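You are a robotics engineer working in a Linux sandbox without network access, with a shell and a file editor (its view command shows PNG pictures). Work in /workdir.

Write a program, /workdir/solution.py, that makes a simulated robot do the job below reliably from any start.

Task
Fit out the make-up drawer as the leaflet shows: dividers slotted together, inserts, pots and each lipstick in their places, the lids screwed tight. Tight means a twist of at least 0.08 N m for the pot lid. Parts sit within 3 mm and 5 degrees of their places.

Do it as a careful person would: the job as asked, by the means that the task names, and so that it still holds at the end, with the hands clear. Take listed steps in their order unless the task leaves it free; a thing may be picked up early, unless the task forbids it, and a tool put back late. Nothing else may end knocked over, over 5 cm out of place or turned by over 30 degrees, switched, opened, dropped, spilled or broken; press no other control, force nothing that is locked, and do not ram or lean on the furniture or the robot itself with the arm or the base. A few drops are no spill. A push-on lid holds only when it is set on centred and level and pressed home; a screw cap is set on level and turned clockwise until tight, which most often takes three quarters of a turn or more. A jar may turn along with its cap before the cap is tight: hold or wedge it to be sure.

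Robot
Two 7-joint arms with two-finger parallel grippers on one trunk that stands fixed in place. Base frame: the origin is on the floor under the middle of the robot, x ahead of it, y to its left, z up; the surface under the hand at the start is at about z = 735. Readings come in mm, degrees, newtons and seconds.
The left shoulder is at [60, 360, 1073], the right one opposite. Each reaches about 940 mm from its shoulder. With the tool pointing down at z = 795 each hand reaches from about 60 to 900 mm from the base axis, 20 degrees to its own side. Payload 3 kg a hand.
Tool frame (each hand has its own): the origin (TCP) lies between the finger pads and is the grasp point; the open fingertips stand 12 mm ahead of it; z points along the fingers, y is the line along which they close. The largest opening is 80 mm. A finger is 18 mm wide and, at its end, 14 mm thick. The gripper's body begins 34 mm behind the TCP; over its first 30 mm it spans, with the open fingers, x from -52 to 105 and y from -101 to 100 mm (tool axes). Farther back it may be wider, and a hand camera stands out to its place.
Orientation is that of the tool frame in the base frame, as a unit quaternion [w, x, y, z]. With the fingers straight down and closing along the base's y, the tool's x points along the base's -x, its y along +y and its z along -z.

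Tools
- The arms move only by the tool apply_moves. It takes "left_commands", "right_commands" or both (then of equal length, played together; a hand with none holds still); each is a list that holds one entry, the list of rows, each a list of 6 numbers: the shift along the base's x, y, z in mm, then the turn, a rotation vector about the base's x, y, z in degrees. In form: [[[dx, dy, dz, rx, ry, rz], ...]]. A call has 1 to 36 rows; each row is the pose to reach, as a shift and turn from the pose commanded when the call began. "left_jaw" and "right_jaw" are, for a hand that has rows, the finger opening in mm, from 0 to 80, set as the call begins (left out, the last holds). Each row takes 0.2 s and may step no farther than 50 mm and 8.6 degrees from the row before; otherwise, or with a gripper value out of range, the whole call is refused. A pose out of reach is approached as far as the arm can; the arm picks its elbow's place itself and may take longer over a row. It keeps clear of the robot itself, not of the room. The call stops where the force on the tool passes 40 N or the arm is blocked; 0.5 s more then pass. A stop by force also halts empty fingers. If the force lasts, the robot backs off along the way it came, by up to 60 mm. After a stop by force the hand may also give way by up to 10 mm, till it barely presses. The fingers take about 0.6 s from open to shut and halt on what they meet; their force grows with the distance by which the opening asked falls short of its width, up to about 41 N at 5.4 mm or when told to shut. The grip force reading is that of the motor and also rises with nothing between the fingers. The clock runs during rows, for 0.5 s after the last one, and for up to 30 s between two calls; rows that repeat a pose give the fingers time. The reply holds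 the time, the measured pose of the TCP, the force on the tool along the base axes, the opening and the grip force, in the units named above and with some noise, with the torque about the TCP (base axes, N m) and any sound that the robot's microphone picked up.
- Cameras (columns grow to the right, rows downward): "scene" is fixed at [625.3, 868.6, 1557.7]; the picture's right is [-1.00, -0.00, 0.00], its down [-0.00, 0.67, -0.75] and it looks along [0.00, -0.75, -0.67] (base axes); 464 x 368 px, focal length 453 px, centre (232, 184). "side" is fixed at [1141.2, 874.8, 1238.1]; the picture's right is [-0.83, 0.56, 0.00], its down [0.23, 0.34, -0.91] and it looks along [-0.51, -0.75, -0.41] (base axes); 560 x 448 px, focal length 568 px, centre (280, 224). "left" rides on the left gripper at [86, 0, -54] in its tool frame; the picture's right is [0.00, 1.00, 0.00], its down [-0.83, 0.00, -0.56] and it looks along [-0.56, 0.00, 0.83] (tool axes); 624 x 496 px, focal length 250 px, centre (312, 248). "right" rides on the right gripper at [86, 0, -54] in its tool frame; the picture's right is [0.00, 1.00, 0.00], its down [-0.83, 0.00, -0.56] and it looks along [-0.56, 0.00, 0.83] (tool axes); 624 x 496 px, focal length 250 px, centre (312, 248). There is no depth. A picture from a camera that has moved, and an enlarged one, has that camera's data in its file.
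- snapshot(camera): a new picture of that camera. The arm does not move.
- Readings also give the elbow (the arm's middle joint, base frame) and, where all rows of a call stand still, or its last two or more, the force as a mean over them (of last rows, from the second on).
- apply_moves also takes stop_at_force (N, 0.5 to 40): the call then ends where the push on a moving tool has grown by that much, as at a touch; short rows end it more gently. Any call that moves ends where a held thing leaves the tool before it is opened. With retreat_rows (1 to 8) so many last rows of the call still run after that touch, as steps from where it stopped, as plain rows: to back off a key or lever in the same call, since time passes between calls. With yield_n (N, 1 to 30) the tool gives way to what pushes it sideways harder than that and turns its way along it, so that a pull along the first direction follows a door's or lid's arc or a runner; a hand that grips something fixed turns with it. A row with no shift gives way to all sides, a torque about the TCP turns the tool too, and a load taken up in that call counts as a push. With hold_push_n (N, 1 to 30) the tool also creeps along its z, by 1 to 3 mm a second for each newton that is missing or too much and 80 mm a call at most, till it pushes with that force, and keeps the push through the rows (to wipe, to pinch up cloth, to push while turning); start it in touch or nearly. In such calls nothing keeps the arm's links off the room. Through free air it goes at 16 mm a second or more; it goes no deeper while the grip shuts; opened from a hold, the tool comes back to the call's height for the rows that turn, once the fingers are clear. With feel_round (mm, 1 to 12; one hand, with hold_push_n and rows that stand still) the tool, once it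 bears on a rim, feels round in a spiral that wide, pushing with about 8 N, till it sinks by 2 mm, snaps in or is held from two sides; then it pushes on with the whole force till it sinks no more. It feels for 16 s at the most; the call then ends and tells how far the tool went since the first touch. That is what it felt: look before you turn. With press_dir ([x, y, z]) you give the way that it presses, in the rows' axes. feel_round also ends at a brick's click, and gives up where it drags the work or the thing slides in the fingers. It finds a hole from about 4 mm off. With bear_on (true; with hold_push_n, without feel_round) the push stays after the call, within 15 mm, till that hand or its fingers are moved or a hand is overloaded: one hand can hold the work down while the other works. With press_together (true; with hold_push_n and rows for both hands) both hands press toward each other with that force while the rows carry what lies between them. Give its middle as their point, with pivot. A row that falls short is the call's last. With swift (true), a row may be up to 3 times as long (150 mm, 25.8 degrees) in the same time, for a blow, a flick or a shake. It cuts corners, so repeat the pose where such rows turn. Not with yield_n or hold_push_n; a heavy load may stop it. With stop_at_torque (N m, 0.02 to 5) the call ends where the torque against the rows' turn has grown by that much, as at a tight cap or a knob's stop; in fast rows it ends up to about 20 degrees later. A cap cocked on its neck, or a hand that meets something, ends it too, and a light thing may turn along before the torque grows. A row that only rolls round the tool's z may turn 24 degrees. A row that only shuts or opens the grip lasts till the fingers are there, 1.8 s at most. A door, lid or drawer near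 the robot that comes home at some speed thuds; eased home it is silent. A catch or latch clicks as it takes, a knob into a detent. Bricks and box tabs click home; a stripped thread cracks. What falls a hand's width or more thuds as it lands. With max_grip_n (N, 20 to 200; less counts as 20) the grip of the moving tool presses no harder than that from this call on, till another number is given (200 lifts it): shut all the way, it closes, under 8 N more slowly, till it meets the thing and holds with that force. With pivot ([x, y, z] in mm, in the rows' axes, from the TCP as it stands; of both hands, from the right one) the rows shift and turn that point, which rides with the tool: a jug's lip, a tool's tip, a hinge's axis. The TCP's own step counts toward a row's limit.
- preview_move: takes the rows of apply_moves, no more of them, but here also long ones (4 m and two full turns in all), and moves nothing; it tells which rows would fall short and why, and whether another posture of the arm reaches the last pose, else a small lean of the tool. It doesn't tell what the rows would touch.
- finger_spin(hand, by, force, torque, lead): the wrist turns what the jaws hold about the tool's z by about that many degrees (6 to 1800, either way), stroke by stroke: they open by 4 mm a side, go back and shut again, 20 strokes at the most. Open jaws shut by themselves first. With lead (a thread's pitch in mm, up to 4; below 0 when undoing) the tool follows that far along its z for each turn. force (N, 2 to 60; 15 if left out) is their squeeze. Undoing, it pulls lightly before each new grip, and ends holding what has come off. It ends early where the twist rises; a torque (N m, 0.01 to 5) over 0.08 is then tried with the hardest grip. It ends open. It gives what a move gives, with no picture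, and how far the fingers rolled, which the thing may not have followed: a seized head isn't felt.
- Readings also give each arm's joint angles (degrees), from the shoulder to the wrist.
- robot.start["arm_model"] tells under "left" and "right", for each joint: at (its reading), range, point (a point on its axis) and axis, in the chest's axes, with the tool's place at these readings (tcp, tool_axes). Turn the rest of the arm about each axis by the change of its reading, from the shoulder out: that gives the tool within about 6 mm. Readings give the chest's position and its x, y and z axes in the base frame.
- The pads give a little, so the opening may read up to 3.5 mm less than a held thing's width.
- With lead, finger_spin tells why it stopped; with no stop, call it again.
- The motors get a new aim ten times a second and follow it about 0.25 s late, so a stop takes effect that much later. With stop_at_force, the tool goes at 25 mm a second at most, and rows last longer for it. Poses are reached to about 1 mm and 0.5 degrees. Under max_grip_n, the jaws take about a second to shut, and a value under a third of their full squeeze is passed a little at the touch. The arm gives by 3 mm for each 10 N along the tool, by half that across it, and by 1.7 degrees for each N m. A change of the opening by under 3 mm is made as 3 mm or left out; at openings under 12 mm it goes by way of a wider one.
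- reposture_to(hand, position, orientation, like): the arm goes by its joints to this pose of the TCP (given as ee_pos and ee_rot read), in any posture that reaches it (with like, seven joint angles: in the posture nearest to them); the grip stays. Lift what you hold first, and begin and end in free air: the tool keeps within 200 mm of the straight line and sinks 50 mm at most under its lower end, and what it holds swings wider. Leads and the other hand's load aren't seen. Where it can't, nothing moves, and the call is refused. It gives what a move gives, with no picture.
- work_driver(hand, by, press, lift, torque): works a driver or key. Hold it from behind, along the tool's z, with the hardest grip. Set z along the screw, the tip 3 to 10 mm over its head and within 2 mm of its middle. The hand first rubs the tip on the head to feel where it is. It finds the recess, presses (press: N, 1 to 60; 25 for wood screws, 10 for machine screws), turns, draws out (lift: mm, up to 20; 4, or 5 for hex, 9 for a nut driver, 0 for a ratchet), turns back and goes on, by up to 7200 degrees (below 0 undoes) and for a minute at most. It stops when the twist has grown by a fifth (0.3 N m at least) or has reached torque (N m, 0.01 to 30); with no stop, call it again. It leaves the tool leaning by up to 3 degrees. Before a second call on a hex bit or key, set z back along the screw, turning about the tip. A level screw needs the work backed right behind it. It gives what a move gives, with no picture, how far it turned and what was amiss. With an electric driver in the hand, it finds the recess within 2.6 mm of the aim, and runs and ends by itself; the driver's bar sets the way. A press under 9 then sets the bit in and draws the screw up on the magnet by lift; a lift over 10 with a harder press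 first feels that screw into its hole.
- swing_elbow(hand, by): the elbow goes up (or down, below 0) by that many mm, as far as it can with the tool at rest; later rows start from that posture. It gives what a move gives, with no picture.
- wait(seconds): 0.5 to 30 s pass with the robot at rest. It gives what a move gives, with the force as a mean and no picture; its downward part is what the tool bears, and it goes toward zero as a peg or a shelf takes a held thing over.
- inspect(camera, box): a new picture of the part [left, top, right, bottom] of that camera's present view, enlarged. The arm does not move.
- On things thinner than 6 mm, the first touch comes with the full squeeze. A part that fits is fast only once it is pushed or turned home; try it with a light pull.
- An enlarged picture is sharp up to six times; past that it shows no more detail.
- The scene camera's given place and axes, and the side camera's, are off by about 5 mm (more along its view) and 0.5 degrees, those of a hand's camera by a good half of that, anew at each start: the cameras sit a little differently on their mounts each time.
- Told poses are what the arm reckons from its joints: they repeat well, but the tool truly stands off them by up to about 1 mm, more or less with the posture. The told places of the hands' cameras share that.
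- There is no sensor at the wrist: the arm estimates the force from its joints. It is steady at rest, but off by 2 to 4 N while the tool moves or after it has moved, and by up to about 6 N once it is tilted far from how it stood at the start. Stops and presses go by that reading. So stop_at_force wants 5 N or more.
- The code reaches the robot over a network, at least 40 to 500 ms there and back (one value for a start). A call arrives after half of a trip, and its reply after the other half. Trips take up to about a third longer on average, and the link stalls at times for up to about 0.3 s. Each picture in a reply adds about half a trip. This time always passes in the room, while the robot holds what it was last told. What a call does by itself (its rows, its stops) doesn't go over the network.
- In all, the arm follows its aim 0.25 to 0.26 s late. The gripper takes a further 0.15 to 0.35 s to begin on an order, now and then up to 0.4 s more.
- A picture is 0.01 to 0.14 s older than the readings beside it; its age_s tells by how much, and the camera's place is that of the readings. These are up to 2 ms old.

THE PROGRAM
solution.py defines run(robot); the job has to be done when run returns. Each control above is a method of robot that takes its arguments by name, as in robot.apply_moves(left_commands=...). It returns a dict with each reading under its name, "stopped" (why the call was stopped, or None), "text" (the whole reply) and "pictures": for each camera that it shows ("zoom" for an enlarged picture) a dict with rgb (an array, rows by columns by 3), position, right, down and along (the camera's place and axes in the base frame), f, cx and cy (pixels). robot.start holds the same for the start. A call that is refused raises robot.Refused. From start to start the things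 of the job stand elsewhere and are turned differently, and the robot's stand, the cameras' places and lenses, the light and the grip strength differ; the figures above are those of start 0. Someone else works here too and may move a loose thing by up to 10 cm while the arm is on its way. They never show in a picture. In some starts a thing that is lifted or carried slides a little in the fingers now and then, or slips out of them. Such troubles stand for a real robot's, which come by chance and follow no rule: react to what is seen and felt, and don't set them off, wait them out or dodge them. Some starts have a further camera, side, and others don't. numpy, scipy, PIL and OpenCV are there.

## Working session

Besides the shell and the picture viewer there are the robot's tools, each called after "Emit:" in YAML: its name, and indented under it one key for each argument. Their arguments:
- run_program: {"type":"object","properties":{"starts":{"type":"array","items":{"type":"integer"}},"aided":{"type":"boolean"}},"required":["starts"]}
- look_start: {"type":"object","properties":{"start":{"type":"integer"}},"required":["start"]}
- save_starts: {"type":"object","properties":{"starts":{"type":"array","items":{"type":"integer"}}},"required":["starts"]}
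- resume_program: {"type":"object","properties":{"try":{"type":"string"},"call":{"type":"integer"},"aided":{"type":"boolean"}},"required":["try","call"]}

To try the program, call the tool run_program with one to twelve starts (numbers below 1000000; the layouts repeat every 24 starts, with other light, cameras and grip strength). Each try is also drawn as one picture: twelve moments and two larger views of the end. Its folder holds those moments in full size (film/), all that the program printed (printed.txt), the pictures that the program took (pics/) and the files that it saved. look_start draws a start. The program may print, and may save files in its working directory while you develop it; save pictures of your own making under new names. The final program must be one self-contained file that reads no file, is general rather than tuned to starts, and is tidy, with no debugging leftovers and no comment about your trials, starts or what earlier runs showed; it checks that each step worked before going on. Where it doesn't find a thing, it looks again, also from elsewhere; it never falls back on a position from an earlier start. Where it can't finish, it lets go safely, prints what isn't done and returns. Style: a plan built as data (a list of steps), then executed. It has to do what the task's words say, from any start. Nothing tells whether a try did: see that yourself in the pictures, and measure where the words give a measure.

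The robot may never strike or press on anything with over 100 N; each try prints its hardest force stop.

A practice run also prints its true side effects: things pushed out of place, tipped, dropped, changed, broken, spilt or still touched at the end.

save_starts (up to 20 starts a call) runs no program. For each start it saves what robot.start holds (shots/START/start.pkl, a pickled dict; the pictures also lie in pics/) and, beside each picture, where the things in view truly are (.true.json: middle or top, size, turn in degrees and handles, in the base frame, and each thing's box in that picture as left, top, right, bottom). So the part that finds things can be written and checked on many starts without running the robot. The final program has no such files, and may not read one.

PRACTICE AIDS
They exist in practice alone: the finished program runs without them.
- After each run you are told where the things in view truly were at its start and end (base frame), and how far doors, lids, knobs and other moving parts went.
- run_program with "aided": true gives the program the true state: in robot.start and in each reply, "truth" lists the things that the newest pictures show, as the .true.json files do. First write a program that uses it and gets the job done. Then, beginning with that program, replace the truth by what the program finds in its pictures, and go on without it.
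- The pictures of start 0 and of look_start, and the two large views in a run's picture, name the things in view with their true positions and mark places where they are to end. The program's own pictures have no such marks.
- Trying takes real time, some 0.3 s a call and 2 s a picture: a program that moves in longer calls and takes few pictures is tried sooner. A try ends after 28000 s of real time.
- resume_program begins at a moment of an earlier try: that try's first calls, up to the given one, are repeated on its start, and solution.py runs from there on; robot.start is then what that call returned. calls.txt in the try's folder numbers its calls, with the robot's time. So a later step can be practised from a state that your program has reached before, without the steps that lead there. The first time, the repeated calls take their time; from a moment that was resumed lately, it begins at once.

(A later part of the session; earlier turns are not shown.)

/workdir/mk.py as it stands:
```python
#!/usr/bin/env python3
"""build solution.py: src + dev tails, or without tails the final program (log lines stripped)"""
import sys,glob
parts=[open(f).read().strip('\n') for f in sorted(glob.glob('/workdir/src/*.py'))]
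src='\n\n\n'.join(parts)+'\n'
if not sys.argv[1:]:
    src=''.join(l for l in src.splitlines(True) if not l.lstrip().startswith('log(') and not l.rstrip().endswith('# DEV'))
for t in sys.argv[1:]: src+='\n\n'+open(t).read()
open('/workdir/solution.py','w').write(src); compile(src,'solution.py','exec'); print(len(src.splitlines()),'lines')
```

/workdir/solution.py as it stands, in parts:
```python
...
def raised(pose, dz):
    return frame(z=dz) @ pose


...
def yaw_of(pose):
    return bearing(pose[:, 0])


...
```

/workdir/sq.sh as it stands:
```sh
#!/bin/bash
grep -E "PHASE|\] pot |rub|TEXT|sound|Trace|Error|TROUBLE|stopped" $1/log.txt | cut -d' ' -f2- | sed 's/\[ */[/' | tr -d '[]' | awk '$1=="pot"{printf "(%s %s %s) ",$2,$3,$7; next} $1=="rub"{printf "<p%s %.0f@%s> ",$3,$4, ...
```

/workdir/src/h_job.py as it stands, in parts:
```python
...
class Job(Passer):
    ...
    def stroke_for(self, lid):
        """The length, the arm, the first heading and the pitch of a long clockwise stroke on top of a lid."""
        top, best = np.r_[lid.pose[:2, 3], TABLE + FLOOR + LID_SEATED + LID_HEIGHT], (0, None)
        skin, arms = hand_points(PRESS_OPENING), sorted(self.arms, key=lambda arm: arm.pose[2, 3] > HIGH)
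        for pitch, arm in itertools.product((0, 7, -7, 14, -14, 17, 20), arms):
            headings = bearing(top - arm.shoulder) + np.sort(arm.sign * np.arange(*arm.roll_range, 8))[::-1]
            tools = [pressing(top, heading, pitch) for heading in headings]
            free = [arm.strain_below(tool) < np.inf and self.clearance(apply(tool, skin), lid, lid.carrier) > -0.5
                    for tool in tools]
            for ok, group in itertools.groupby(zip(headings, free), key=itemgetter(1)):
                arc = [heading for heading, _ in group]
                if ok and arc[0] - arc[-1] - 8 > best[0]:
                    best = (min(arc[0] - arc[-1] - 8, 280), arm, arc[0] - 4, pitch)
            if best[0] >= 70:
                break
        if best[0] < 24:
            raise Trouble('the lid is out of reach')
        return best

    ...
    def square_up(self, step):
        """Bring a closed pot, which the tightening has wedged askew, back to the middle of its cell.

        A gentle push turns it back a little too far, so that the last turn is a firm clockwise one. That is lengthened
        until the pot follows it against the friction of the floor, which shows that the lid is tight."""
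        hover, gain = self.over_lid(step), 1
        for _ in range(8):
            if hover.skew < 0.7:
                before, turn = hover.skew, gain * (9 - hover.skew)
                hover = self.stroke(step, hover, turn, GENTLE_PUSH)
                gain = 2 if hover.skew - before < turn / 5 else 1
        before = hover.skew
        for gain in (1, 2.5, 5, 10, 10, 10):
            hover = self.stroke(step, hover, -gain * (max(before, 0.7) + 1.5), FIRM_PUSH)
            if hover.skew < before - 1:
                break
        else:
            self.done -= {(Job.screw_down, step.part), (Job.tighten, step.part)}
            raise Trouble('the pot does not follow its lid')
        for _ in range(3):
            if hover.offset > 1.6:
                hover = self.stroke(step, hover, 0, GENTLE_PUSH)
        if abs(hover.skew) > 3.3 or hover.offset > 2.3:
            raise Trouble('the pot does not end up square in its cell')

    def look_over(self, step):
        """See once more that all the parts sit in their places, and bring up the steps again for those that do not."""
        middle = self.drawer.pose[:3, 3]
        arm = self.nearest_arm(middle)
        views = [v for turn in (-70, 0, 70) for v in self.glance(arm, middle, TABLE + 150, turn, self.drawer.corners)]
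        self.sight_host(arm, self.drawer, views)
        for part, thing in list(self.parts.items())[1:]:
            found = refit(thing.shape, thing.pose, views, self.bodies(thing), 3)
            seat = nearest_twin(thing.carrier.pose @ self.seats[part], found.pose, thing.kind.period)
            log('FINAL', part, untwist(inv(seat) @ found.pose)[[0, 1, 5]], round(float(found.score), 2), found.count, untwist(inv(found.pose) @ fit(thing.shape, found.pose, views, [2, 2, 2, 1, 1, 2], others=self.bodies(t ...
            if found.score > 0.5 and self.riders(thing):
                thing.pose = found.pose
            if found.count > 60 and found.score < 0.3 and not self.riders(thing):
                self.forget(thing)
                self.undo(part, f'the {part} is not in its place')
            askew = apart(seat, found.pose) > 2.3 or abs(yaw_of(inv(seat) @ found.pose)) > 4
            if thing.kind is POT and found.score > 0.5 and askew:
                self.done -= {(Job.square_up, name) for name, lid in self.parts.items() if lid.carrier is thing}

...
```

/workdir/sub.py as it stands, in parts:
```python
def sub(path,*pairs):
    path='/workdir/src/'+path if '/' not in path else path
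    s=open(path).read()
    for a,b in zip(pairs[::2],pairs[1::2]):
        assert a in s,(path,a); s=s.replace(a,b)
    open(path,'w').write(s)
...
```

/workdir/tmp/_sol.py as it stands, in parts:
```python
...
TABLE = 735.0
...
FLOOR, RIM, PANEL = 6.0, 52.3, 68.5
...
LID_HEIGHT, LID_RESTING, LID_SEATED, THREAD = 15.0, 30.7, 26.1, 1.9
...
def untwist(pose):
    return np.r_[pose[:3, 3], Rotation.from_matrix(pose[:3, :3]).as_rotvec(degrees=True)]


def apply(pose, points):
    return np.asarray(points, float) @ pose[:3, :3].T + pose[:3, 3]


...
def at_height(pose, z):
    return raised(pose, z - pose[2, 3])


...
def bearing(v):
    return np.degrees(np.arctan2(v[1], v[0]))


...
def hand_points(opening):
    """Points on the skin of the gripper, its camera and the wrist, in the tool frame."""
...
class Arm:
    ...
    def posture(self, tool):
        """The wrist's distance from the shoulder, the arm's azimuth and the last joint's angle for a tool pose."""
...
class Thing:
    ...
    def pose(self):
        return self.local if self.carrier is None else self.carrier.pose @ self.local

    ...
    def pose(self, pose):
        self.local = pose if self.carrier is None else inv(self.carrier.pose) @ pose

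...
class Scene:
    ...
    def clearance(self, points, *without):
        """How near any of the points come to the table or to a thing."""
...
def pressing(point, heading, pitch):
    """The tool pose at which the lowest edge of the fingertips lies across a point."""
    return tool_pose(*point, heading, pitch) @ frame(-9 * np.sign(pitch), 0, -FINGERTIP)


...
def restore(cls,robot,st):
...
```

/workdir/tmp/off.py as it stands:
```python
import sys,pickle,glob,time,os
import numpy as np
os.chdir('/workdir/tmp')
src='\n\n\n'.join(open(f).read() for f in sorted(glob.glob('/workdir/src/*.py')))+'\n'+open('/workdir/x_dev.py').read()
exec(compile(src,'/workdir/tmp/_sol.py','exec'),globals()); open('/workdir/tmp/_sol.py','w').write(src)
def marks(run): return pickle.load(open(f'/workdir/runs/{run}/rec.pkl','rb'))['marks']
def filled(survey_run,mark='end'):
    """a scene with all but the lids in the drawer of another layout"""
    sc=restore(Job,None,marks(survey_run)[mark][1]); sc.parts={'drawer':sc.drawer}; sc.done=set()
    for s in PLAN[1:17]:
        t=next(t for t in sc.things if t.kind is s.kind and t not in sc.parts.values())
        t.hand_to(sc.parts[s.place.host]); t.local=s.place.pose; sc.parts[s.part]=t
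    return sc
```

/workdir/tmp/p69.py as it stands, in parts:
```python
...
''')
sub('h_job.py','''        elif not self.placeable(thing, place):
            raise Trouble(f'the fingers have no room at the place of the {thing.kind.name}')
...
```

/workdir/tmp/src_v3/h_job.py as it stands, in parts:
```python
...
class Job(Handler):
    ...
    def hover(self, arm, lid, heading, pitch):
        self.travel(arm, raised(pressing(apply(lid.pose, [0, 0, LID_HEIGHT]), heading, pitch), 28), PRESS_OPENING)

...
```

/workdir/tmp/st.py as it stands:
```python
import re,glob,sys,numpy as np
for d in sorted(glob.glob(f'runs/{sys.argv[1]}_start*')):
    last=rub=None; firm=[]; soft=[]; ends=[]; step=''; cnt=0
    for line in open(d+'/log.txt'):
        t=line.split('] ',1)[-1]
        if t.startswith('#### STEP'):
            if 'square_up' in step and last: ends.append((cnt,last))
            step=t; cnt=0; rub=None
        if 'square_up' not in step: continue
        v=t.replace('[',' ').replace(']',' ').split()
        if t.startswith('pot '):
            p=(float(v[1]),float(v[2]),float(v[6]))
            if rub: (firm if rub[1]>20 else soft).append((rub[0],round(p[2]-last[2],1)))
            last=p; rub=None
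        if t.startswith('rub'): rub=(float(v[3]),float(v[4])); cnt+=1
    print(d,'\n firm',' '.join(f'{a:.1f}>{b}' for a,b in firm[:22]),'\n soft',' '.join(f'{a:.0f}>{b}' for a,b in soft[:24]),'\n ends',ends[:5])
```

Emit:
run_program:
  starts: [59,61,66,73,75,80,83,84]

```text
start 59: the program ran to its end; ended at 1971 s after 1205 calls; force stops 0; side effects: none; picture: runs/075_start59/film.png
truly, at the start (base frame, mm): make-up drawer middle [687.0, 112.0, 769.0], turned -141.0 degrees; long divider middle [911.0, 383.0, 759.0], turned -34.0 degrees; long divider middle [891.0, 354.0, 759.0], turned -34.0 degrees; short divider middle [872.0, 325.0, 759.0], turned -34.0 degrees; short divider middle [852.0, 296.0, 759.0], turned -34.0 degrees; short divider middle [833.0, 266.0, 759.0], turned -34.0 degrees; lipstick stand middle [629.0, -222.0, 755.0], turned -49.0 degrees; ring pad middle [544.0, -61.0, 755.0], turned -146.0 degrees; pin caddy middle [469.0, 26.0, 754.0], turned -139.0 degrees; red lipstick middle [637.0, -126.0, 760.0], turned 115.0 degrees; orange lipstick middle [448.0, 121.0, 760.0], turned 27.0 degrees; black lipstick middle [353.0, -5.0, 760.0], turned -128.0 degrees; blue lipstick middle [383.0, 87.0, 760.0], turned -174.0 degrees; square pot middle [313.0, 45.0, 753.0], turned 148.0 degrees; square pot middle [404.0, -48.0, 753.0], turned -129.0 degrees; square pot middle [471.0, -99.0, 753.0], turned -132.0 degrees
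truly, at the end (base frame, mm): make-up drawer middle [690.0, 119.0, 769.0], turned -142.0 degrees; long divider middle [683.0, 127.0, 755.0], turned -142.0 degrees; long divider middle [723.0, 78.0, 755.0], turned 39.0 degrees; short divider middle [653.0, 63.0, 755.0], turned -52.0 degrees; short divider middle [703.0, 102.0, 755.0], turned -51.0 degrees; short divider middle [753.0, 142.0, 755.0], turned -52.0 degrees; lipstick stand middle [766.0, 72.0, 761.0], turned -141.0 degrees; ring pad middle [678.0, 82.0, 761.0], turned -142.0 degrees; pin caddy middle [686.0, 172.0, 760.0], turned -141.0 degrees; red lipstick middle [769.0, 91.0, 772.0], turned 129.0 degrees; orange lipstick middle [747.0, 74.0, 772.0], turned 39.0 degrees; black lipstick middle [786.0, 70.0, 778.0], turned -142.0 degrees; blue lipstick middle [764.0, 53.0, 778.0], turned -141.0 degrees; square pot middle [736.0, 212.0, 759.0], turned -142.0 degrees; square pot middle [588.0, 93.0, 759.0], turned -143.0 degrees; square pot middle [817.0, 112.0, 759.0], turned -143.0 degrees
pin caddy: not where it was: pin caddy
left [] calls 1205 pics 355 time 1453 cpu 236 MB 396

start 61: the program ran to its end; ended at 2169 s after 1321 calls; force stops 0; side effects: none; picture: runs/075_start61/film.png
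truly, at the start (base frame, mm): make-up drawer middle [713.0, 164.0, 769.0], turned -135.0 degrees; long divider middle [925.0, 429.0, 759.0], turned -40.0 degrees; long divider middle [902.0, 403.0, 759.0], turned -40.0 degrees; short divider middle [880.0, 376.0, 759.0], turned -40.0 degrees; short divider middle [857.0, 349.0, 759.0], turned -40.0 degrees; short divider middle [835.0, 322.0, 759.0], turned -40.0 degrees; lipstick stand middle [539.0, -104.0, 755.0], turned 47.0 degrees; ring pad middle [561.0, -3.0, 755.0], turned -139.0 degrees; pin caddy middle [470.0, 104.0, 754.0], turned 160.0 degrees; red lipstick middle [500.0, 23.0, 760.0], turned -40.0 degrees; orange lipstick middle [475.0, -136.0, 760.0], turned 155.0 degrees; black lipstick middle [326.0, 18.0, 760.0], turned 78.0 degrees; blue lipstick middle [416.0, 176.0, 760.0], turned 95.0 degrees; square pot middle [383.0, 72.0, 753.0], turned -142.0 degrees; square pot middle [459.0, -34.0, 753.0], turned -139.0 degrees; square pot middle [578.0, -219.0, 753.0], turned -136.0 degrees
truly, at the end (base frame, mm): make-up drawer middle [713.0, 163.0, 769.0], turned -135.0 degrees; long divider middle [706.0, 170.0, 755.0], turned 45.0 degrees; long divider middle [752.0, 126.0, 755.0], turned 46.0 degrees; short divider middle [685.0, 102.0, 755.0], turned -45.0 degrees; short divider middle [729.0, 148.0, 755.0], turned -44.0 degrees; short divider middle [774.0, 193.0, 755.0], turned -45.0 degrees; lipstick stand middle [796.0, 126.0, 761.0], turned -134.0 degrees; ring pad middle [706.0, 125.0, 761.0], turned -134.0 degrees; pin caddy middle [703.0, 215.0, 760.0], turned 136.0 degrees; red lipstick middle [796.0, 145.0, 772.0], turned -45.0 degrees; orange lipstick middle [777.0, 126.0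, 772.0], turned -133.0 degrees; black lipstick middle [815.0, 126.0, 778.0], turned 135.0 degrees; blue lipstick middle [796.0, 108.0, 778.0], turned 136.0 degrees; square pot middle [840.0, 172.0, 759.0], turned -134.0 degrees; square pot middle [706.0, 34.0, 759.0], turned -135.0 degrees; square pot middle [749.0, 262.0, 759.0], turned -134.0 degrees
left [] calls 1321 pics 377 time 1504 cpu 207 MB 382

start 66: the program ran to its end; ended at 2106 s after 1309 calls; force stops 0; side effects: none; picture: runs/075_start66/film.png
truly, at the start (base frame, mm): make-up drawer middle [535.0, 414.0, 769.0], turned -95.0 degrees; long divider middle [516.0, 789.0, 759.0], turned -3.0 degrees; long divider middle [514.0, 754.0, 759.0], turned -3.0 degrees; short divider middle [512.0, 719.0, 759.0], turned -3.0 degrees; short divider middle [510.0, 684.0, 759.0], turned -3.0 degrees; short divider middle [508.0, 649.0, 759.0], turned -3.0 degrees; lipstick stand middle [618.0, 204.0, 755.0], turned -87.0 degrees; ring pad middle [645.0, 109.0, 755.0], turned 146.0 degrees; pin caddy middle [530.0, 207.0, 754.0], turned -91.0 degrees; red lipstick middle [705.0, 177.0, 760.0], turned 57.0 degrees; orange lipstick middle [376.0, 216.0, 760.0], turned -88.0 degrees; black lipstick middle [345.0, 178.0, 760.0], turned 30.0 degrees; blue lipstick middle [360.0, 52.0, 760.0], turned 129.0 degrees; square pot middle [346.0, 114.0, 753.0], turned -171.0 degrees; square pot middle [427.0, 77.0, 753.0], turned -85.0 degrees; square pot middle [520.0, 116.0, 753.0], turned -68.0 degrees
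truly, at the end (base frame, mm): make-up drawer middle [537.0, 414.0, 769.0], turned -96.0 degrees; long divider middle [590.0, 409.0, 755.0], turned -96.0 degrees; long divider middle [527.0, 415.0, 755.0], turned -96.0 degrees; short divider middle [552.0, 349.0, 755.0], turned -6.0 degrees; short divider middle [558.0, 412.0, 755.0], turned -6.0 degrees; short divider middle [565.0, 475.0, 755.0], turned -6.0 degrees; lipstick stand middle [624.0, 436.0, 761.0], turned -97.0 degrees; ring pad middle [554.0, 380.0, 761.0], turned 84.0 degrees; pin caddy middle [496.0, 449.0, 760.0], turned -96.0 degrees; red lipstick middle [612.0, 451.0, 772.0], turned 83.0 degrees; orange lipstick middle [609.0, 424.0, 772.0], turned -6.0 degrees; black lipstick middle [639.0, 447.0, 778.0], turned 83.0 degrees; blue lipstick middle [635.0, 421.0, 778.0], turned 173.0 degrees; square pot middle [503.0, 514.0, 759.0], turned -94.0 degrees; square pot middle [610.0, 311.0, 759.0], turned -96.0 degrees; square pot middle [630.0, 501.0, 759.0], turned -6.0 degrees
ring pad: something slipped out of the left hand
front left lid: not where it was: lid
left [] calls 1309 pics 380 time 1471 cpu 213 MB 409

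start 73: the program ran to its end; ended at 2508 s after 1227 calls; force stops 0; side effects: none; picture: runs/075_start73/film.png
truly, at the start (base frame, mm): make-up drawer middle [691.0, 53.0, 769.0], turned -134.0 degrees; long divider middle [896.0, 332.0, 759.0], turned -53.0 degrees; long divider middle [868.0, 311.0, 759.0], turned -53.0 degrees; short divider middle [840.0, 290.0, 759.0], turned -53.0 degrees; short divider middle [812.0, 269.0, 759.0], turned -53.0 degrees; short divider middle [784.0, 248.0, 759.0], turned -53.0 degrees; lipstick stand middle [615.0, -161.0, 755.0], turned -153.0 degrees; ring pad middle [520.0, -136.0, 755.0], turned -145.0 degrees; pin caddy middle [453.0, -40.0, 754.0], turned -137.0 degrees; red lipstick middle [510.0, 127.0, 760.0], turned -113.0 degrees; orange lipstick middle [332.0, -90.0, 760.0], turned 151.0 degrees; black lipstick middle [378.0, 72.0, 760.0], turned 82.0 degrees; blue lipstick middle [663.0, -301.0, 760.0], turned 72.0 degrees; square pot middle [365.0, -24.0, 753.0], turned 50.0 degrees; square pot middle [379.0, -132.0, 753.0], turned -134.0 degrees; square pot middle [450.0, -185.0, 753.0], turned -133.0 degrees
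truly, at the end (base frame, mm): make-up drawer middle [699.0, 56.0, 769.0], turned -135.0 degrees; long divider middle [692.0, 64.0, 755.0], turned -135.0 degrees; long divider middle [737.0, 18.0, 755.0], turned 45.0 degrees; short divider middle [714.0, 41.0, 755.0], turned -45.0 degrees; short divider middle [669.0, -4.0, 755.0], turned -45.0 degrees; short divider middle [759.0, 86.0, 755.0], turned -45.0 degrees; lipstick stand middle [780.0, 18.0, 761.0], turned -135.0 degrees; ring pad middle [691.0, 19.0, 761.0], turned -135.0 degrees; pin caddy middle [691.0, 107.0, 760.0], turned -45.0 degrees; red lipstick middle [781.0, 37.0, 772.0], turned -134.0 degrees; orange lipstick middle [761.0, 18.0, 772.0], turned -136.0 degrees; black lipstick middle [800.0, 18.0, 778.0], turned 134.0 degrees; blue lipstick middle [780.0, -1.0, 778.0], turned 136.0 degrees; square pot middle [735.0, 154.0, 759.0], turned 44.0 degrees; square pot middle [690.0, -72.0, 759.0], turned -139.0 degrees; square pot middle [826.0, 64.0, 759.0], turned -136.0 degrees
left [] calls 1227 pics 360 time 1558 cpu 203 MB 371

start 75: the program ran to its end; ended at 2015 s after 1190 calls; force stops 0; side effects: none; picture: runs/075_start75/film.png
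truly, at the start (base frame, mm): make-up drawer middle [671.0, 132.0, 769.0], turned -135.0 degrees; long divider middle [852.0, 446.0, 759.0], turned -27.0 degrees; long divider middle [836.0, 415.0, 759.0], turned -27.0 degrees; short divider middle [820.0, 384.0, 759.0], turned -27.0 degrees; short divider middle [804.0, 353.0, 759.0], turned -27.0 degrees; short divider middle [788.0, 322.0, 759.0], turned -27.0 degrees; lipstick stand middle [659.0, -288.0, 755.0], turned -39.0 degrees; ring pad middle [476.0, -107.0, 755.0], turned -63.0 degrees; pin caddy middle [390.0, 99.0, 754.0], turned -126.0 degrees; red lipstick middle [528.0, 224.0, 760.0], turned -14.0 degrees; orange lipstick middle [642.0, -128.0, 760.0], turned -98.0 degrees; black lipstick middle [593.0, -81.0, 760.0], turned -99.0 degrees; blue lipstick middle [407.0, 188.0, 760.0], turned -126.0 degrees; square pot middle [324.0, 47.0, 753.0], turned -53.0 degrees; square pot middle [491.0, 10.0, 753.0], turned -125.0 degrees; square pot middle [371.0, -40.0, 753.0], turned -139.0 degrees
truly, at the end (base frame, mm): make-up drawer middle [673.0, 137.0, 769.0], turned -135.0 degrees; long divider middle [666.0, 144.0, 755.0], turned -135.0 degrees; long divider middle [710.0, 99.0, 755.0], turned -135.0 degrees; short divider middle [643.0, 77.0, 755.0], turned -46.0 degrees; short divider middle [733.0, 166.0, 755.0], turned -46.0 degrees; short divider middle [688.0, 121.0, 755.0], turned -46.0 degrees; lipstick stand middle [755.0, 97.0, 761.0], turned -137.0 degrees; ring pad middle [665.0, 100.0, 761.0], turned 44.0 degrees; pin caddy middle [664.0, 189.0, 760.0], turned -136.0 degrees; red lipstick middle [756.0, 117.0, 772.0], turned -47.0 degrees; orange lipstick middle [736.0, 98.0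, 772.0], turned -46.0 degrees; black lipstick middle [774.0, 96.0, 778.0], turned -47.0 degrees; blue lipstick middle [754.0, 78.0, 778.0], turned -137.0 degrees; square pot middle [800.0, 143.0, 759.0], turned -47.0 degrees; square pot middle [710.0, 233.0, 759.0], turned -137.0 degrees; square pot middle [663.0, 9.0, 759.0], turned -138.0 degrees
lipstick stand: something slipped out of the right hand
left [] calls 1190 pics 351 time 1532 cpu 280 MB 390

start 80: the program ran to its end; ended at 1993 s after 1201 calls; force stops 0; side effects: none; picture: runs/075_start80/film.png
truly, at the start (base frame, mm): make-up drawer middle [671.0, 61.0, 769.0], turned -135.0 degrees; long divider middle [944.0, 258.0, 759.0], turned -57.0 degrees; long divider middle [914.0, 239.0, 759.0], turned -57.0 degrees; short divider middle [885.0, 220.0, 759.0], turned -57.0 degrees; short divider middle [855.0, 200.0, 759.0], turned -57.0 degrees; short divider middle [826.0, 181.0, 759.0], turned -57.0 degrees; lipstick stand middle [663.0, -223.0, 755.0], turned 69.0 degrees; ring pad middle [397.0, -117.0, 755.0], turned -58.0 degrees; pin caddy middle [529.0, -111.0, 754.0], turned -171.0 degrees; red lipstick middle [330.0, 38.0, 760.0], turned -164.0 degrees; orange lipstick middle [436.0, -3.0, 760.0], turned -135.0 degrees; black lipstick middle [493.0, -19.0, 760.0], turned 68.0 degrees; blue lipstick middle [405.0, 66.0, 760.0], turned -18.0 degrees; square pot middle [307.0, -38.0, 753.0], turned -166.0 degrees; square pot middle [522.0, -229.0, 753.0], turned 37.0 degrees; square pot middle [441.0, -193.0, 753.0], turned -124.0 degrees
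truly, at the end (base frame, mm): make-up drawer middle [720.0, -10.0, 769.0], turned -139.0 degrees; long divider middle [713.0, -2.0, 755.0], turned 41.0 degrees; long divider middle [755.0, -50.0, 755.0], turned 41.0 degrees; short divider middle [686.0, -68.0, 755.0], turned -49.0 degrees; short divider middle [734.0, -26.0, 755.0], turned -50.0 degrees; short divider middle [782.0, 15.0, 755.0], turned -49.0 degrees; lipstick stand middle [799.0, -56.0, 761.0], turned -140.0 degrees; ring pad middle [709.0, -47.0, 761.0], turned -139.0 degrees; pin caddy middle [714.0, 43.0, 760.0], turned -140.0 degrees; red lipstick middle [801.0, -36.0, 772.0], turned 131.0 degrees; orange lipstick middle [780.0, -54.0, 772.0], turned -140.0 degrees; black lipstick middle [819.0, -57.0, 778.0], turned 40.0 degrees; blue lipstick middle [798.0, -75.0, 778.0], turned -49.0 degrees; square pot middle [763.0, 84.0, 759.0], turned -140.0 degrees; square pot middle [850.0, -12.0, 759.0], turned 43.0 degrees; square pot middle [702.0, -136.0, 759.0], turned -141.0 degrees
drawer: the right camera does not make out the drawer
back left lid: the lid is out of reach
back left lid: the lid is out of reach
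back left lid: the lid is out of reach
back left lid: the lid is out of reach
back left lid: the lid is out of reach
back left lid: the lid is out of reach
back left lid: the lid is out of reach
back left lid: the lid is out of reach
back left lid: the lid is out of reach
back left lid: the lid is out of reach
back left lid: the lid is out of reach
back left lid: the lid is out of reach
back left lid: the lid is out of reach
back left lid: the lid is out of reach
back left lid: the lid is out of reach
back left lid: the lid is out of reach
back left lid: the lid is out of reach
back left lid: the lid is out of reach
back left lid: the lid is out of reach
back left lid: the lid is out of reach
back left lid: the lid is out of reach
back left lid: the lid is out of reach
back left lid: the lid is out of reach
back left lid: the lid is out of reach
left [18, 19, 20] calls 1201 pics 365 time 1432 cpu 267 MB 381

start 83: the program ran to its end; ended at 2005 s after 1334 calls; force stops 0; side effects: none; picture: runs/075_start83/film.png
truly, at the start (base frame, mm): make-up drawer middle [687.0, 112.0, 769.0], turned -141.0 degrees; long divider middle [911.0, 383.0, 759.0], turned -34.0 degrees; long divider middle [891.0, 354.0, 759.0], turned -34.0 degrees; short divider middle [872.0, 324.0, 759.0], turned -34.0 degrees; short divider middle [853.0, 295.0, 759.0], turned -34.0 degrees; short divider middle [833.0, 266.0, 759.0], turned -34.0 degrees; lipstick stand middle [629.0, -222.0, 755.0], turned -49.0 degrees; ring pad middle [544.0, -61.0, 755.0], turned -146.0 degrees; pin caddy middle [469.0, 26.0, 754.0], turned -139.0 degrees; red lipstick middle [637.0, -126.0, 760.0], turned 115.0 degrees; orange lipstick middle [448.0, 121.0, 760.0],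 turned 27.0 degrees; black lipstick middle [353.0, -5.0, 760.0], turned -128.0 degrees; blue lipstick middle [383.0, 87.0, 760.0], turned -174.0 degrees; square pot middle [313.0, 44.0, 753.0], turned 148.0 degrees; square pot middle [404.0, -48.0, 753.0], turned -129.0 degrees; square pot middle [471.0, -100.0, 753.0], turned -132.0 degrees
truly, at the end (base frame, mm): make-up drawer middle [691.0, 117.0, 769.0], turned -143.0 degrees; long divider middle [685.0, 126.0, 755.0], turned -143.0 degrees; long divider middle [724.0, 75.0, 755.0], turned 38.0 degrees; short divider middle [654.0, 62.0, 755.0], turned -53.0 degrees; short divider middle [704.0, 100.0, 755.0], turned -53.0 degrees; short divider middle [755.0, 139.0, 755.0], turned -53.0 degrees; lipstick stand middle [766.0, 69.0, 761.0], turned -143.0 degrees; ring pad middle [679.0, 80.0, 761.0], turned -142.0 degrees; pin caddy middle [689.0, 170.0, 760.0], turned -53.0 degrees; red lipstick middle [769.0, 88.0, 772.0], turned 128.0 degrees; orange lipstick middle [748.0, 72.0, 772.0], turned 37.0 degrees; black lipstick middle [785.0, 65.0, 778.0], turned -143.0 degrees; blue lipstick middle [763.0, 50.0, 778.0], turned -143.0 degrees; square pot middle [741.0, 209.0, 759.0], turned -144.0 degrees; square pot middle [588.0, 92.0, 759.0], turned -144.0 degrees; square pot middle [817.0, 109.0, 759.0], turned -144.0 degrees
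left [] calls 1334 pics 349 time 1489 cpu 234 MB 389

start 84: the program ran to its end; ended at 2194 s after 1279 calls; force stops 0; side effects: none; picture: runs/075_start84/film.png
truly, at the start (base frame, mm): make-up drawer middle [543.0, 454.0, 769.0], turned 80.0 degrees; long divider middle [567.0, 836.0, 759.0], turned 11.0 degrees; long divider middle [574.0, 801.0, 759.0], turned 11.0 degrees; short divider middle [580.0, 767.0, 759.0], turned 11.0 degrees; short divider middle [587.0, 733.0, 759.0], turned 11.0 degrees; short divider middle [594.0, 698.0, 759.0], turned 11.0 degrees; lipstick stand middle [665.0, 230.0, 755.0], turned 143.0 degrees; ring pad middle [552.0, 246.0, 755.0], turned -90.0 degrees; pin caddy middle [463.0, 238.0, 754.0], turned -85.0 degrees; red lipstick middle [337.0, 285.0, 760.0], turned -148.0 degrees; orange lipstick middle [371.0, 103.0, 760.0], turned -83.0 degrees; black lipstick middle [412.0, 120.0, 760.0], turned -177.0 degrees; blue lipstick middle [308.0, 396.0, 760.0], turned -113.0 degrees; square pot middle [373.0, 184.0, 753.0], turned -80.0 degrees; square pot middle [468.0, 154.0, 753.0], turned -99.0 degrees; square pot middle [544.0, 172.0, 753.0], turned -92.0 degrees
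truly, at the end (base frame, mm): make-up drawer middle [543.0, 455.0, 769.0], turned 81.0 degrees; long divider middle [491.0, 464.0, 755.0], turned -99.0 degrees; long divider middle [553.0, 454.0, 755.0], turned -99.0 degrees; short divider middle [532.0, 522.0, 755.0], turned -10.0 degrees; short divider middle [522.0, 459.0, 755.0], turned -9.0 degrees; short divider middle [512.0, 396.0, 755.0], turned -9.0 degrees; lipstick stand middle [453.0, 440.0, 761.0], turned 80.0 degrees; ring pad middle [528.0, 491.0, 761.0], turned -99.0 degrees; pin caddy middle [580.0, 417.0, 760.0], turned -100.0 degrees; red lipstick middle [464.0, 425.0, 772.0], turned -100.0 degrees; orange lipstick middle [469.0, 451.0, 772.0], turned -10.0 degrees; black lipstick middle [437.0, 429.0, 778.0], turned -100.0 degrees; blue lipstick middle [441.0, 456.0, 778.0], turned -10.0 degrees; square pot middle [600.0, 543.0, 759.0], turned -11.0 degrees; square pot middle [442.0, 374.0, 759.0], turned -102.0 degrees; square pot middle [569.0, 354.0, 759.0], turned -102.0 degrees
back long divider: the long divider has slid in the fingers
back long divider: the long divider did not go in
front long divider: the long divider did not go in
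back right pot: something slipped out of the left hand
left [] calls 1279 pics 374 time 1509 cpu 205 MB 400
```

```bash
cd /workdir; python3 tmp/st.py 075; grep FINAL runs/075_start*/log.txt | grep pot | sed 's/.*start//; s/.log.txt[^ ]*//' | cut -c1-70; grep -H "room" runs/075_start*/log.txt | grep -v "room 0.6" | cut -c1-100; ./sq.sh runs/075_start73 | cut -c1-3000
```

```text
runs/075_start59 
 firm -2.4>-2.3 -5.3>-4.4 -5.4>-4.6 -5.7>-5.2 
 soft 14>5.6 0>-0.1 12>7.0 0>-0.3 15>4.9 10>4.9 15>10.1 
 ends [(3, (-0.1, 0.04, -1.53)), (3, (-0.24, -0.37, -0.85)), (3, (0.71, -0.48, -0.69)), (2, (-0.78, 0.35, -1.02))]
runs/075_start61 
 firm -3.0>0.2 -7.6>0.6 -15.2>-2.0 -3.1>-1.0 -4.0>-0.5 -9.9>-0.2 -19.9>-1.0 -4.2>0.2 -10.6>-0.7 -21.1>-0.8 
 soft 12>1.5 21>2.2 17>0.9 0>0.4 13>1.9 22>3.9 12>1.5 20>3.5 13>2.8 10>1.1 18>2.6 0>0.2 
 ends [(7, (0.14, -0.68, 0.77)), (3, (0.47, 0.19, 0.58)), (5, (-0.17, -1.35, 0.77)), (7, (-0.65, 0.24, 1.62))]
runs/075_start66 
 firm -3.8>-0.2 -9.4>-1.5 -3.4>0.3 -8.6>-0.2 -17.1>-1.9 -5.8>-0.3 -14.6>-1.6 -4.0>-0.4 -9.9>-0.6 -19.8>-2.7 
 soft 12>1.3 20>3.4 15>4.0 11>1.2 19>2.3 14>3.1 11>1.4 20>1.3 17>3.9 16>6.2 9>1.0 17>1.8 0>-0.1 
 ends [(4, (-0.36, -1.48, 0.49)), (6, (-1.27, -0.9, 0.07)), (6, (-1.01, -1.12, 2.44)), (7, (-0.72, -0.47, -1.29))]
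runs/075_start73 
 firm -4.8>-4.5 -2.4>-0.7 -6.1>-2.7 -3.8>-3.4 -3.0>-2.8 
 soft 15>5.5 9>3.5 0>0.3 13>5.0 14>7.3 0>-0.2 14>7.0 
 ends [(4, (-0.08, -0.03, -0.88)), (3, (0.46, -0.98, -2.39)), (3, (0.67, -0.57, -1.35)), (2, (0.73, -0.86, -1.22))]
runs/075_start75 
 firm -4.8>-4.3 -5.8>-6.6 -7.1>-6.9 -6.0>-4.9 
 soft 14>8.5 13>2.7 10>5.8 0>0.8 15>5.3 9>6.0 15>6.0 9>4.0 
 ends [(2, (0.6, -0.75, -1.0)), (4, (0.85, 0.32, -1.42)), (3, (1.25, -0.16, -1.29)), (3, (-0.42, -0.69, -0.38))]
runs/075_start80 
 firm -4.3>-4.3 -5.2>-4.6 -4.1>-3.0 -5.2>-5.0 
 soft 14>5.2 9>2.8 13>7.6 15>8.7 11>5.7 
 ends [(3, (0.26, -1.37, -1.5)), (2, (1.31, -0.1, -0.86)), (2, (0.53, -1.24, -0.43))]
runs/075_start83 
 firm -3.6>-3.6 -4.5>-5.5 -4.3>-3.9 -3.6>-3.4 
 soft 15>4.8 10>2.9 15>8.5 13>7.0 0>-0.2 15>8.3 
 ends [(3, (0.47, -1.35, -1.52)), (2, (0.13, -0.67, -2.55)), (3, (-0.05, 0.16, -1.36)), (2, (0.93, -0.23, -1.24))]
runs/075_start84 
 firm -4.8>-4.5 -5.9>-5.0 -2.4>-2.0 -3.4>-3.3 
 soft 15>9.6 15>6.8 8>3.8 14>6.4 13>6.4 0>0.1 
 ends [(2, (-0.1, 1.22, -1.2)), (3, (0.18, 0.8, -0.63)), (2, (0.23, 0.01, -1.1)), (3, (0.2, 0.85, -1.35))]
59 FINAL back left pot [-0.49  0.51 -1.29] 0.92 166 [-0.09  0.3   0.06
59 FINAL back right pot [-0.01  0.8  -1.13] 0.82 226 [-0.38  0.24 -0.4
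59 FINAL front left pot [ 0.45  1.41 -0.36] 0.92 231 [ 0.32  0.33 -0.3
59 FINAL front right pot [-0.76 -0.45 -1.41] 0.88 296 [ 0.76  0.2  -0.
61 FINAL back left pot [-0.88  1.02  0.63] 0.97 125 [-0.44  0.46 -0.34
61 FINAL back right pot [-0.92  0.29  0.11] 0.68 256 [-0.58 -0.08 -0.8
61 FINAL front left pot [-0.42  1.4   0.89] 0.84 255 [ 0.03 -0.06 -0.1
61 FINAL front right pot [-0.66 -0.13  0.84] 0.79 287 [ 0.83 -0.05 -0.
66 FINAL back left pot [ 0.18  1.72 -0.25] 0.99 117 [ 0.83 -0.05  0.1 
66 FINAL back right pot [-1.59  0.79  0.14] 0.85 135 [ 0.6   0.45 -0.3
66 FINAL front left pot [-0.17  1.29  2.23] 0.73 250 [ 0.97 -0.17  0.2
66 FINAL front right pot [-1.66 -0.72 -1.67] 0.62 271 [ 1.62  0.02 -0.
73 FINAL back left pot [-0.93  0.76 -1.05] 0.99 134 [-0.05  0.48  0.04
73 FINAL back right pot [-0.46  1.11 -3.32] 0.73 200 [-0.29  0.41 -0.6
73 FINAL front left pot [-1.52  0.54 -0.82] 0.94 227 [0.62 0.05 0.23]
73 FINAL front right pot [-1.47  1.12 -2.79] 0.87 274 [ 0.38 -0.21 -0.
75 FINAL back left pot [-1.02  1.02 -0.9 ] 0.95 126 [-0.04  0.3  -0.44
75 FINAL back right pot [-0.44  0.68 -2.17] 0.79 231 [-0.46  0.39 -0.5
75 FINAL front left pot [-2.    0.23 -1.08] 0.97 221 [ 0.64 -0.04  0.3
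75 FINAL front right pot [-0.93  0.59 -1.1 ] 0.71 288 [ 1.29  0.13 -0.
80 FINAL back left pot [ 1.12 -0.66  2.61] 0.86 159 [0.6  0.45 0.18]
80 FINAL back right pot [ 0.17  1.26 -1.22] 0.72 247 [0.29 0.68 0.15]
80 FINAL front left pot [-1.56  0.41 -0.08] 0.57 165 [ 1.7   0.47 -0.0
80 FINAL front right pot [-1.77  1.61 -2.06] 0.63 292 [ 1.12  0.24 -0.
83 FINAL back left pot [-1.24  1.56 -1.39] 1. 116 [ 0.36  0.32 -0.35]
83 FINAL back right pot [-0.38  0.96 -2.07] 0.76 234 [ 0.35  0.79 -0.8
83 FINAL front left pot [ 0.01  0.75 -0.97] 0.85 237 [ 0.62  0.08 -0.4
83 FINAL front right pot [-1.61  0.05 -1.46] 0.76 317 [ 0.77  0.28 -0.
84 FINAL back left pot [-0.95  1.1  -2.33] 0.65 276 [ 1.07  0.2  -0.63
84 FINAL back right pot [ 0.33  0.28 -0.53] 0.97 266 [ 0.61 -0.15 -0.0
84 FINAL front left pot [-0.23 -0.2  -2.56] 0.86 222 [0.21 0.4  0.33]
84 FINAL front right pot [-0.14  0.99 -1.45] 0.96 146 [ 0.62  0.43 -0.
runs/075_start80/log.txt:[640/220] room -1.2
(-1.62 2.11 0.95) <p14 -88@10> (0.97 -0.04 -1.06) <p14 -80@10> (1.26 -0.2 -0.77) <p14 -88@10> (0.54 -0.97 -1.67) <p14 -88@10> (-0.05 -0.67 -3.29) <p14 -88@10> (0.33 -1.17 -2.22) <p14 -88@10> (1.2 -1.16 -4.29) <p14 -96@10> (0.37 -0.34 -5.22) <p15 -96@10> (0.28 -0.6 -3.39) <p14 -88@10> (-0.4 -0.25 -4.32) <p14 -88@10> (-0.9 -0.66 -3.52) (-1. 0.59 -4.36) <p13 -22@24> (0.95 -1.06 -3.62) <p15 -22@24> (0.14 -0.41 -4.8) <p15 -22@24> (-0.28 -0.15 -5.6) (-0.26 -0.05 -5.59) <p14 15@6> (-0.52 -0.06 -0.14) <p14 9@6> (-0.17 -0.95 3.34) <p14 -5@24> (1.42 -1.61 -1.18) <p14 0@6> (-0.08 -0.03 -0.88) (0.48 1.73 0.21) <p0 -280@10> (0.57 0.12 -2.) <p0 -280@10> (1.12 -0.11 -3.29) <p0 -280@10> (-0.98 -0.53 -5.78) <p0 -280@10> (-0.88 -0.44 -5.92) (-0.54 -0.09 -5.98) <p1 -22@24> (-1.18 -0.42 -4.85) <p0 -22@24> (-1.59 -1.12 -3.88) <p0 -22@24> (-1.54 -0.84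 -4.2) (-1.67 -0.71 -4.03) <p0 13@6> (-0.15 0.66 0.94) <p0 -2@24> (0.53 -1.71 0.27) <p0 -6@24> (0.46 -0.98 -2.39) (0.15 1.85 0.45) <p0 -280@10> (-0.45 -0.76 -0.92) <p0 -280@10> (-0.16 -0.36 -1.27) <p0 -280@10> (-0.64 0.19 -5.11) <p0 -280@10> (-1.03 -0.74 -5.4) (-0.68 0.19 -5.4) <p0 -22@24> (-0.63 0.04 -5.53) <p0 -22@24> (-0.94 0.45 -5.39) <p0 -22@24> (-0.64 -0.15 -5.13) (-0.71 -0.07 -5.06) <p0 14@6> (0.29 -0.6 2.29) <p0 -4@24> (1.19 -1.38 -1.1) <p0 0@6> (0.67 -0.57 -1.35) (-0.44 1.5 0.82) <p0 -280@10> (-0.15 -0.12 -2.76) <p-1 -280@10> (-0.13 -0.63 -3.65) <p0 -280@10> (-0.88 -0.3 -5.84) <p0 -280@10> (-0.76 -0.37 -6.06) (-0.63 0.42 -6.03) <p0 -22@24> (-0.61 0.33 -6.05) <p0 -22@24> (-0.94 0.3 -5.46) <p0 -22@24> (-0.9 0.49 -5.4) (-0.86 0.42 -5.44) <p0 14@6> (0.33 -0.17 1.54) <p0 -3@24> (0.73 -0.86 -1.22) 
```

```bash
cd /workdir; grep -A22 "STEP 17" runs/075_start80/log.txt | cut -c1-150; cat > tmp/o6.py <<'EOF'
exec(open('/workdir/tmp/off.py').read())
sc=restore(Job,None,marks('075_start80')['s18'][1]); lid=sc.parts['back left lid']
print(untwist(sc.drawer.pose).round(1),untwist(sc.leaflet.pose).round(1),lid.pose[:3,3], [a.shoulder for a in sc.arms],[a.roll_range for a in sc.arms])
top=np.r_[lid.pose[:2,3],TABLE+FLOOR+LID_SEATED+LID_HEIGHT]
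for opening in (20,):
 skin=hand_points(opening)
 for arm in sc.arms:
  for pitch in (0,7,14,17,20,24,28,-14,-20):
    row=[]
    for h in range(-104,105,8):
        h=h+(180 if pitch<0 else 0)
        tool=pressing(top,bearing(top-arm.shoulder)+h,pitch); st=max(arm.posture(tool)[0],arm.posture(at_height(tool,TABLE+150))[0])
        if st<725: row.append(f'{h}:{st:.0f}/{sc.clearance(apply(tool,skin),lid,lid.carrier):.0f}')
    print(arm.side,pitch,round(bearing(top-arm.shoulder)),*row)
EOF
timeout 100 python3 tmp/o6.py
```

```text
[640/220] #### STEP 17 back left lid fit_in cpu 184 MB 370 829
[640/220] room -1.2
[641/220] way lid right cost 7.67 at [-5.54 -5.54 17.59] pitch 28 stretch [546, 701] 49. 43. 2.
[645/221] relook lid [-0.22 -0.62  0.    0.   -0.   -0.  ] 1. 74
[646/222]   watch [('lid', 0.97, 73)]
[648/223] relook lid [ 0.32  0.3   0.    0.   -0.   -0.  ] 0.97 74
[650/223] grip lid [-0.8   0.32 -0.49  0.14  0.02 -0.24]
[656/224] host drawer [-0.13 -0.4   0.21 -0.13 -0.16  0.12] 0.86 375
[658/226] load SLID [ 0.89 -0.76  0.52  0.1  -0.22  0.24] 0.91 0.64 [-0.89 -0.17  0.8   0.12  0.02 -0.17] 0.97 0.69 61 38.5
[658/226] host pot [-0.53  0.5   0.12  0.02  0.04  0.68] 1. 74
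[662/228] load  [-0.71  0.05  0.1   0.13  0.07  0.05] 0.99 0.67 84 38.5
[662/228] host pot [ 0.19  0.04  0.15  0.02  0.02 -0.07] 1. 49
[662/228] miss [-0.71 -0.5  -0.03 -0.21  0.31  0.31] [ 0.14 -0.09 -0.02] 6
[663/228] down 1. [ 0.04 -0.1   1.   -0.18  0.37  0.37] [2.5 0.2 3.5]
[667/230] host drawer [ 0.45  0.91 -0.38 -0.12  0.15 -0.02] 0.92 385
[667/230] check lid [ 0.74  0.83  0.47 -0.14  0.07 -0.  ] 0.93 148
[667/230] == mark s18
[667/230] #### STEP 18 back left lid screw_down cpu 199 MB 370 867
[667/230] TROUBLE back left lid the lid is out of reach
[668/230] #### STEP 18 back left lid screw_down cpu 199 MB 370 868
[671/231] host drawer [-0.19 -0.63  0.05 -0.09 -0.07 -0.27] 0.74 1540
[671/231] TROUBLE back left lid the lid is out of reach
[671/231] #### STEP 18 back left lid screw_down cpu 200 MB 370 870
[ 7.327e+02 -2.970e+01  7.346e+02  1.000e-01  2.000e-01 -1.376e+02] [ 884.8  -59.1  735.    -0.    -0.  -131.3] [846.01769343 -12.07971529 771.79388252] [array([  60. ,  360.1, 1073.1]), array([  60. , -359.9, 1073.1])] [[-209.0, 119.0], [-209.0, 119.0]]
left 0 -25
left 7 -25
left 14 -25
left 17 -25
left 20 -25
left 24 -25 -24:724/6 -16:721/5 -8:719/3 0:719/3 8:719/3 16:721/3 24:724/3
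left 28 -25 -32:720/6 -24:716/6 -16:712/5 -8:710/4 0:710/3 8:710/3 16:712/4 24:716/4 32:720/4
left -14 -25
left -20 -25
right 0 24
right 7 24
right 14 24
right 17 24
right 20 24 -24:724/2 -16:721/2 -8:720/2 0:719/3 8:720/4 16:721/6 24:724/6
right 24 24 -40:724/3 -32:718/3 -24:714/3 -16:711/3 -8:709/3 0:709/3 8:709/4 16:711/6 24:714/6 32:718/4 40:724/3
right 28 24 -48:724/3 -40:716/3 -32:710/4 -24:706/4 -16:702/4 -8:701/4 0:700/4 8:701/4 16:702/6 24:706/6 32:710/3 40:716/1 48:724/2
right -14 24
right -20 24 156:724/2 164:721/2 172:720/2 180:719/3 188:720/4 196:721/6 204:724/6
```

View /workdir/runs/075_start80/film.png

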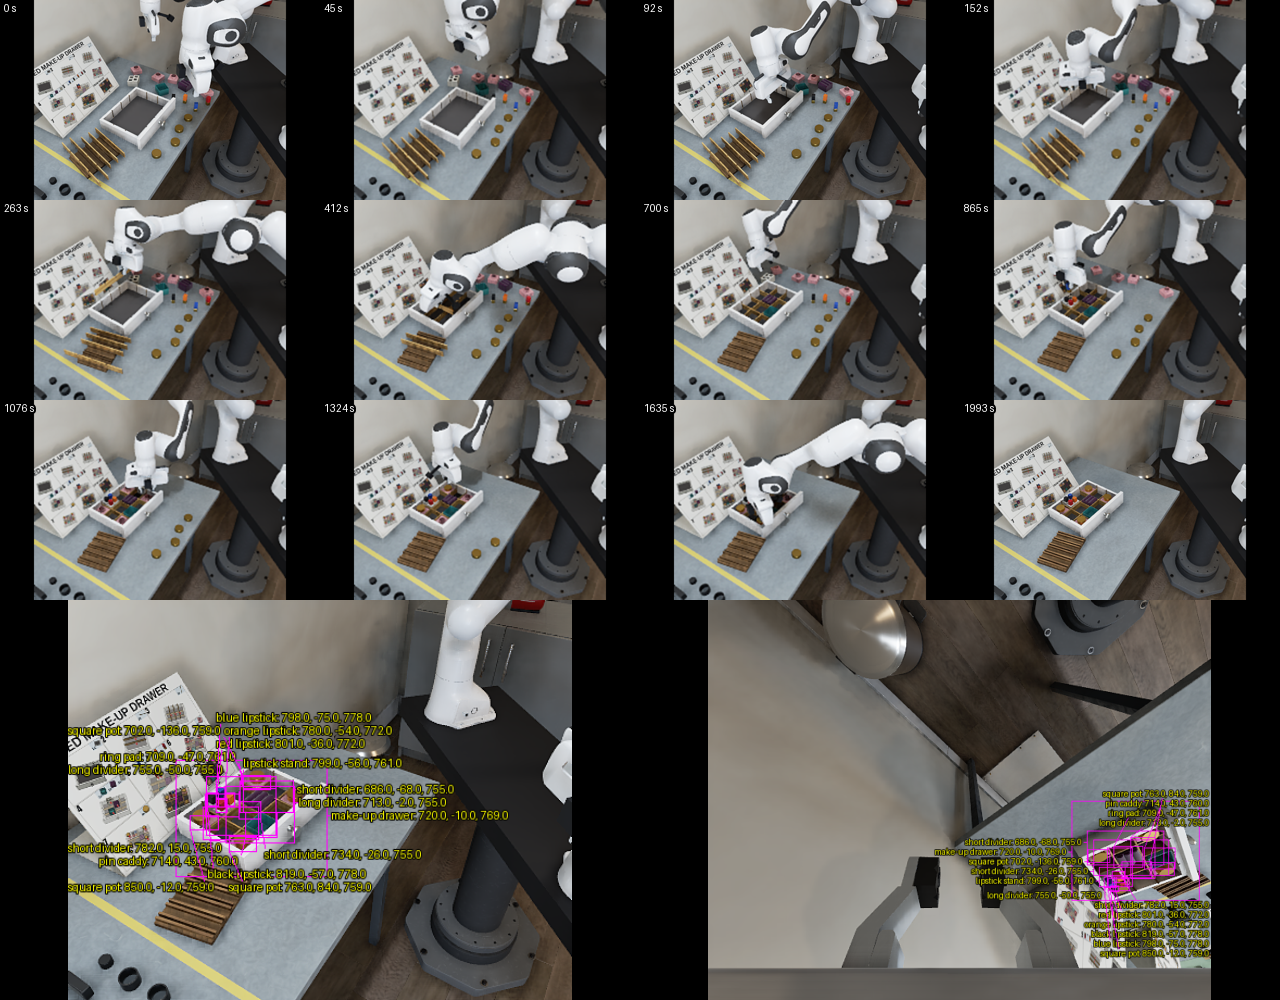

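```bash
cd /workdir; cp -r src tmp/src_v15; cat > tmp/p70.py <<'EOF'
from sub import *
sub('h_job.py','(0, 7, -7, 14, -14, 17, 20), arms','(0, 7, -7, 14, -14, 17, 20, 24, 28, 32, 37, 42), arms',
'if hover.skew < 0.7:','if hover.skew < 1.2:',
'for gain in (1, 2.5, 5, 10, 10, 10):','for gain in (1, 2, 4, 8, 8, 8):',
'-gain * (max(before, 0.7) + 1.5)','-gain * (max(before, 1.2) + 1.2)',
'if abs(hover.skew) > 3.3 or hover.offset > 2.3:','if not -2.2 < hover.skew < 3 or hover.offset > 2.3:',
'abs(yaw_of(inv(seat) @ found.pose)) > 4','abs(yaw_of(inv(seat) @ found.pose)) > 3.3')
EOF
PYTHONPATH=. python3 tmp/p70.py; cat > tmp/o7.py <<'EOF'
exec(open('/workdir/tmp/off.py').read())
sc=restore(Job,None,marks('075_start80')['s18'][1]); lid=sc.parts['back left lid']
t=time.time(); L,arm,h,p=sc.stroke_for(lid); print(L,arm.side,h,p,time.time()-t)
top=np.r_[lid.pose[:2,3],TABLE+FLOOR+LID_SEATED+LID_HEIGHT]
for a in np.linspace(h,h-L,5):
    tool=pressing(top,a,p); print(round(a),[round(arm.posture(x)[0]) for x in (tool,raised(tool,32),at_height(tool,TABLE+150))],round(sc.clearance(apply(tool,hand_points(20)),lid,lid.carrier),1))
EOF
timeout 100 python3 tmp/o7.py; python3 mk.py; python3 tmp/lint.py | grep -v shadows; awk 'length>120' solution.py; grep -n "log(\|DEV\|traceback\|pitch_of" solution.py
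```

```text
56.0 right 52.86984452600743 32 0.14057135581970215
53 [701, 696, 689] 1.5
39 [694, 689, 682] 5.7
25 [692, 686, 679] 4.1
11 [694, 688, 681] 3.9
-3 [700, 694, 688] 4.8
2408 lines
unused globals ['run']
unused locals scan {'score'}
unused locals look_over {'step'}
unread attrs set()
789:            self.odds.append((like * np.log(share / usual) + (1 - like) * np.log((1 - share) / (1 - usual))).ravel())
```

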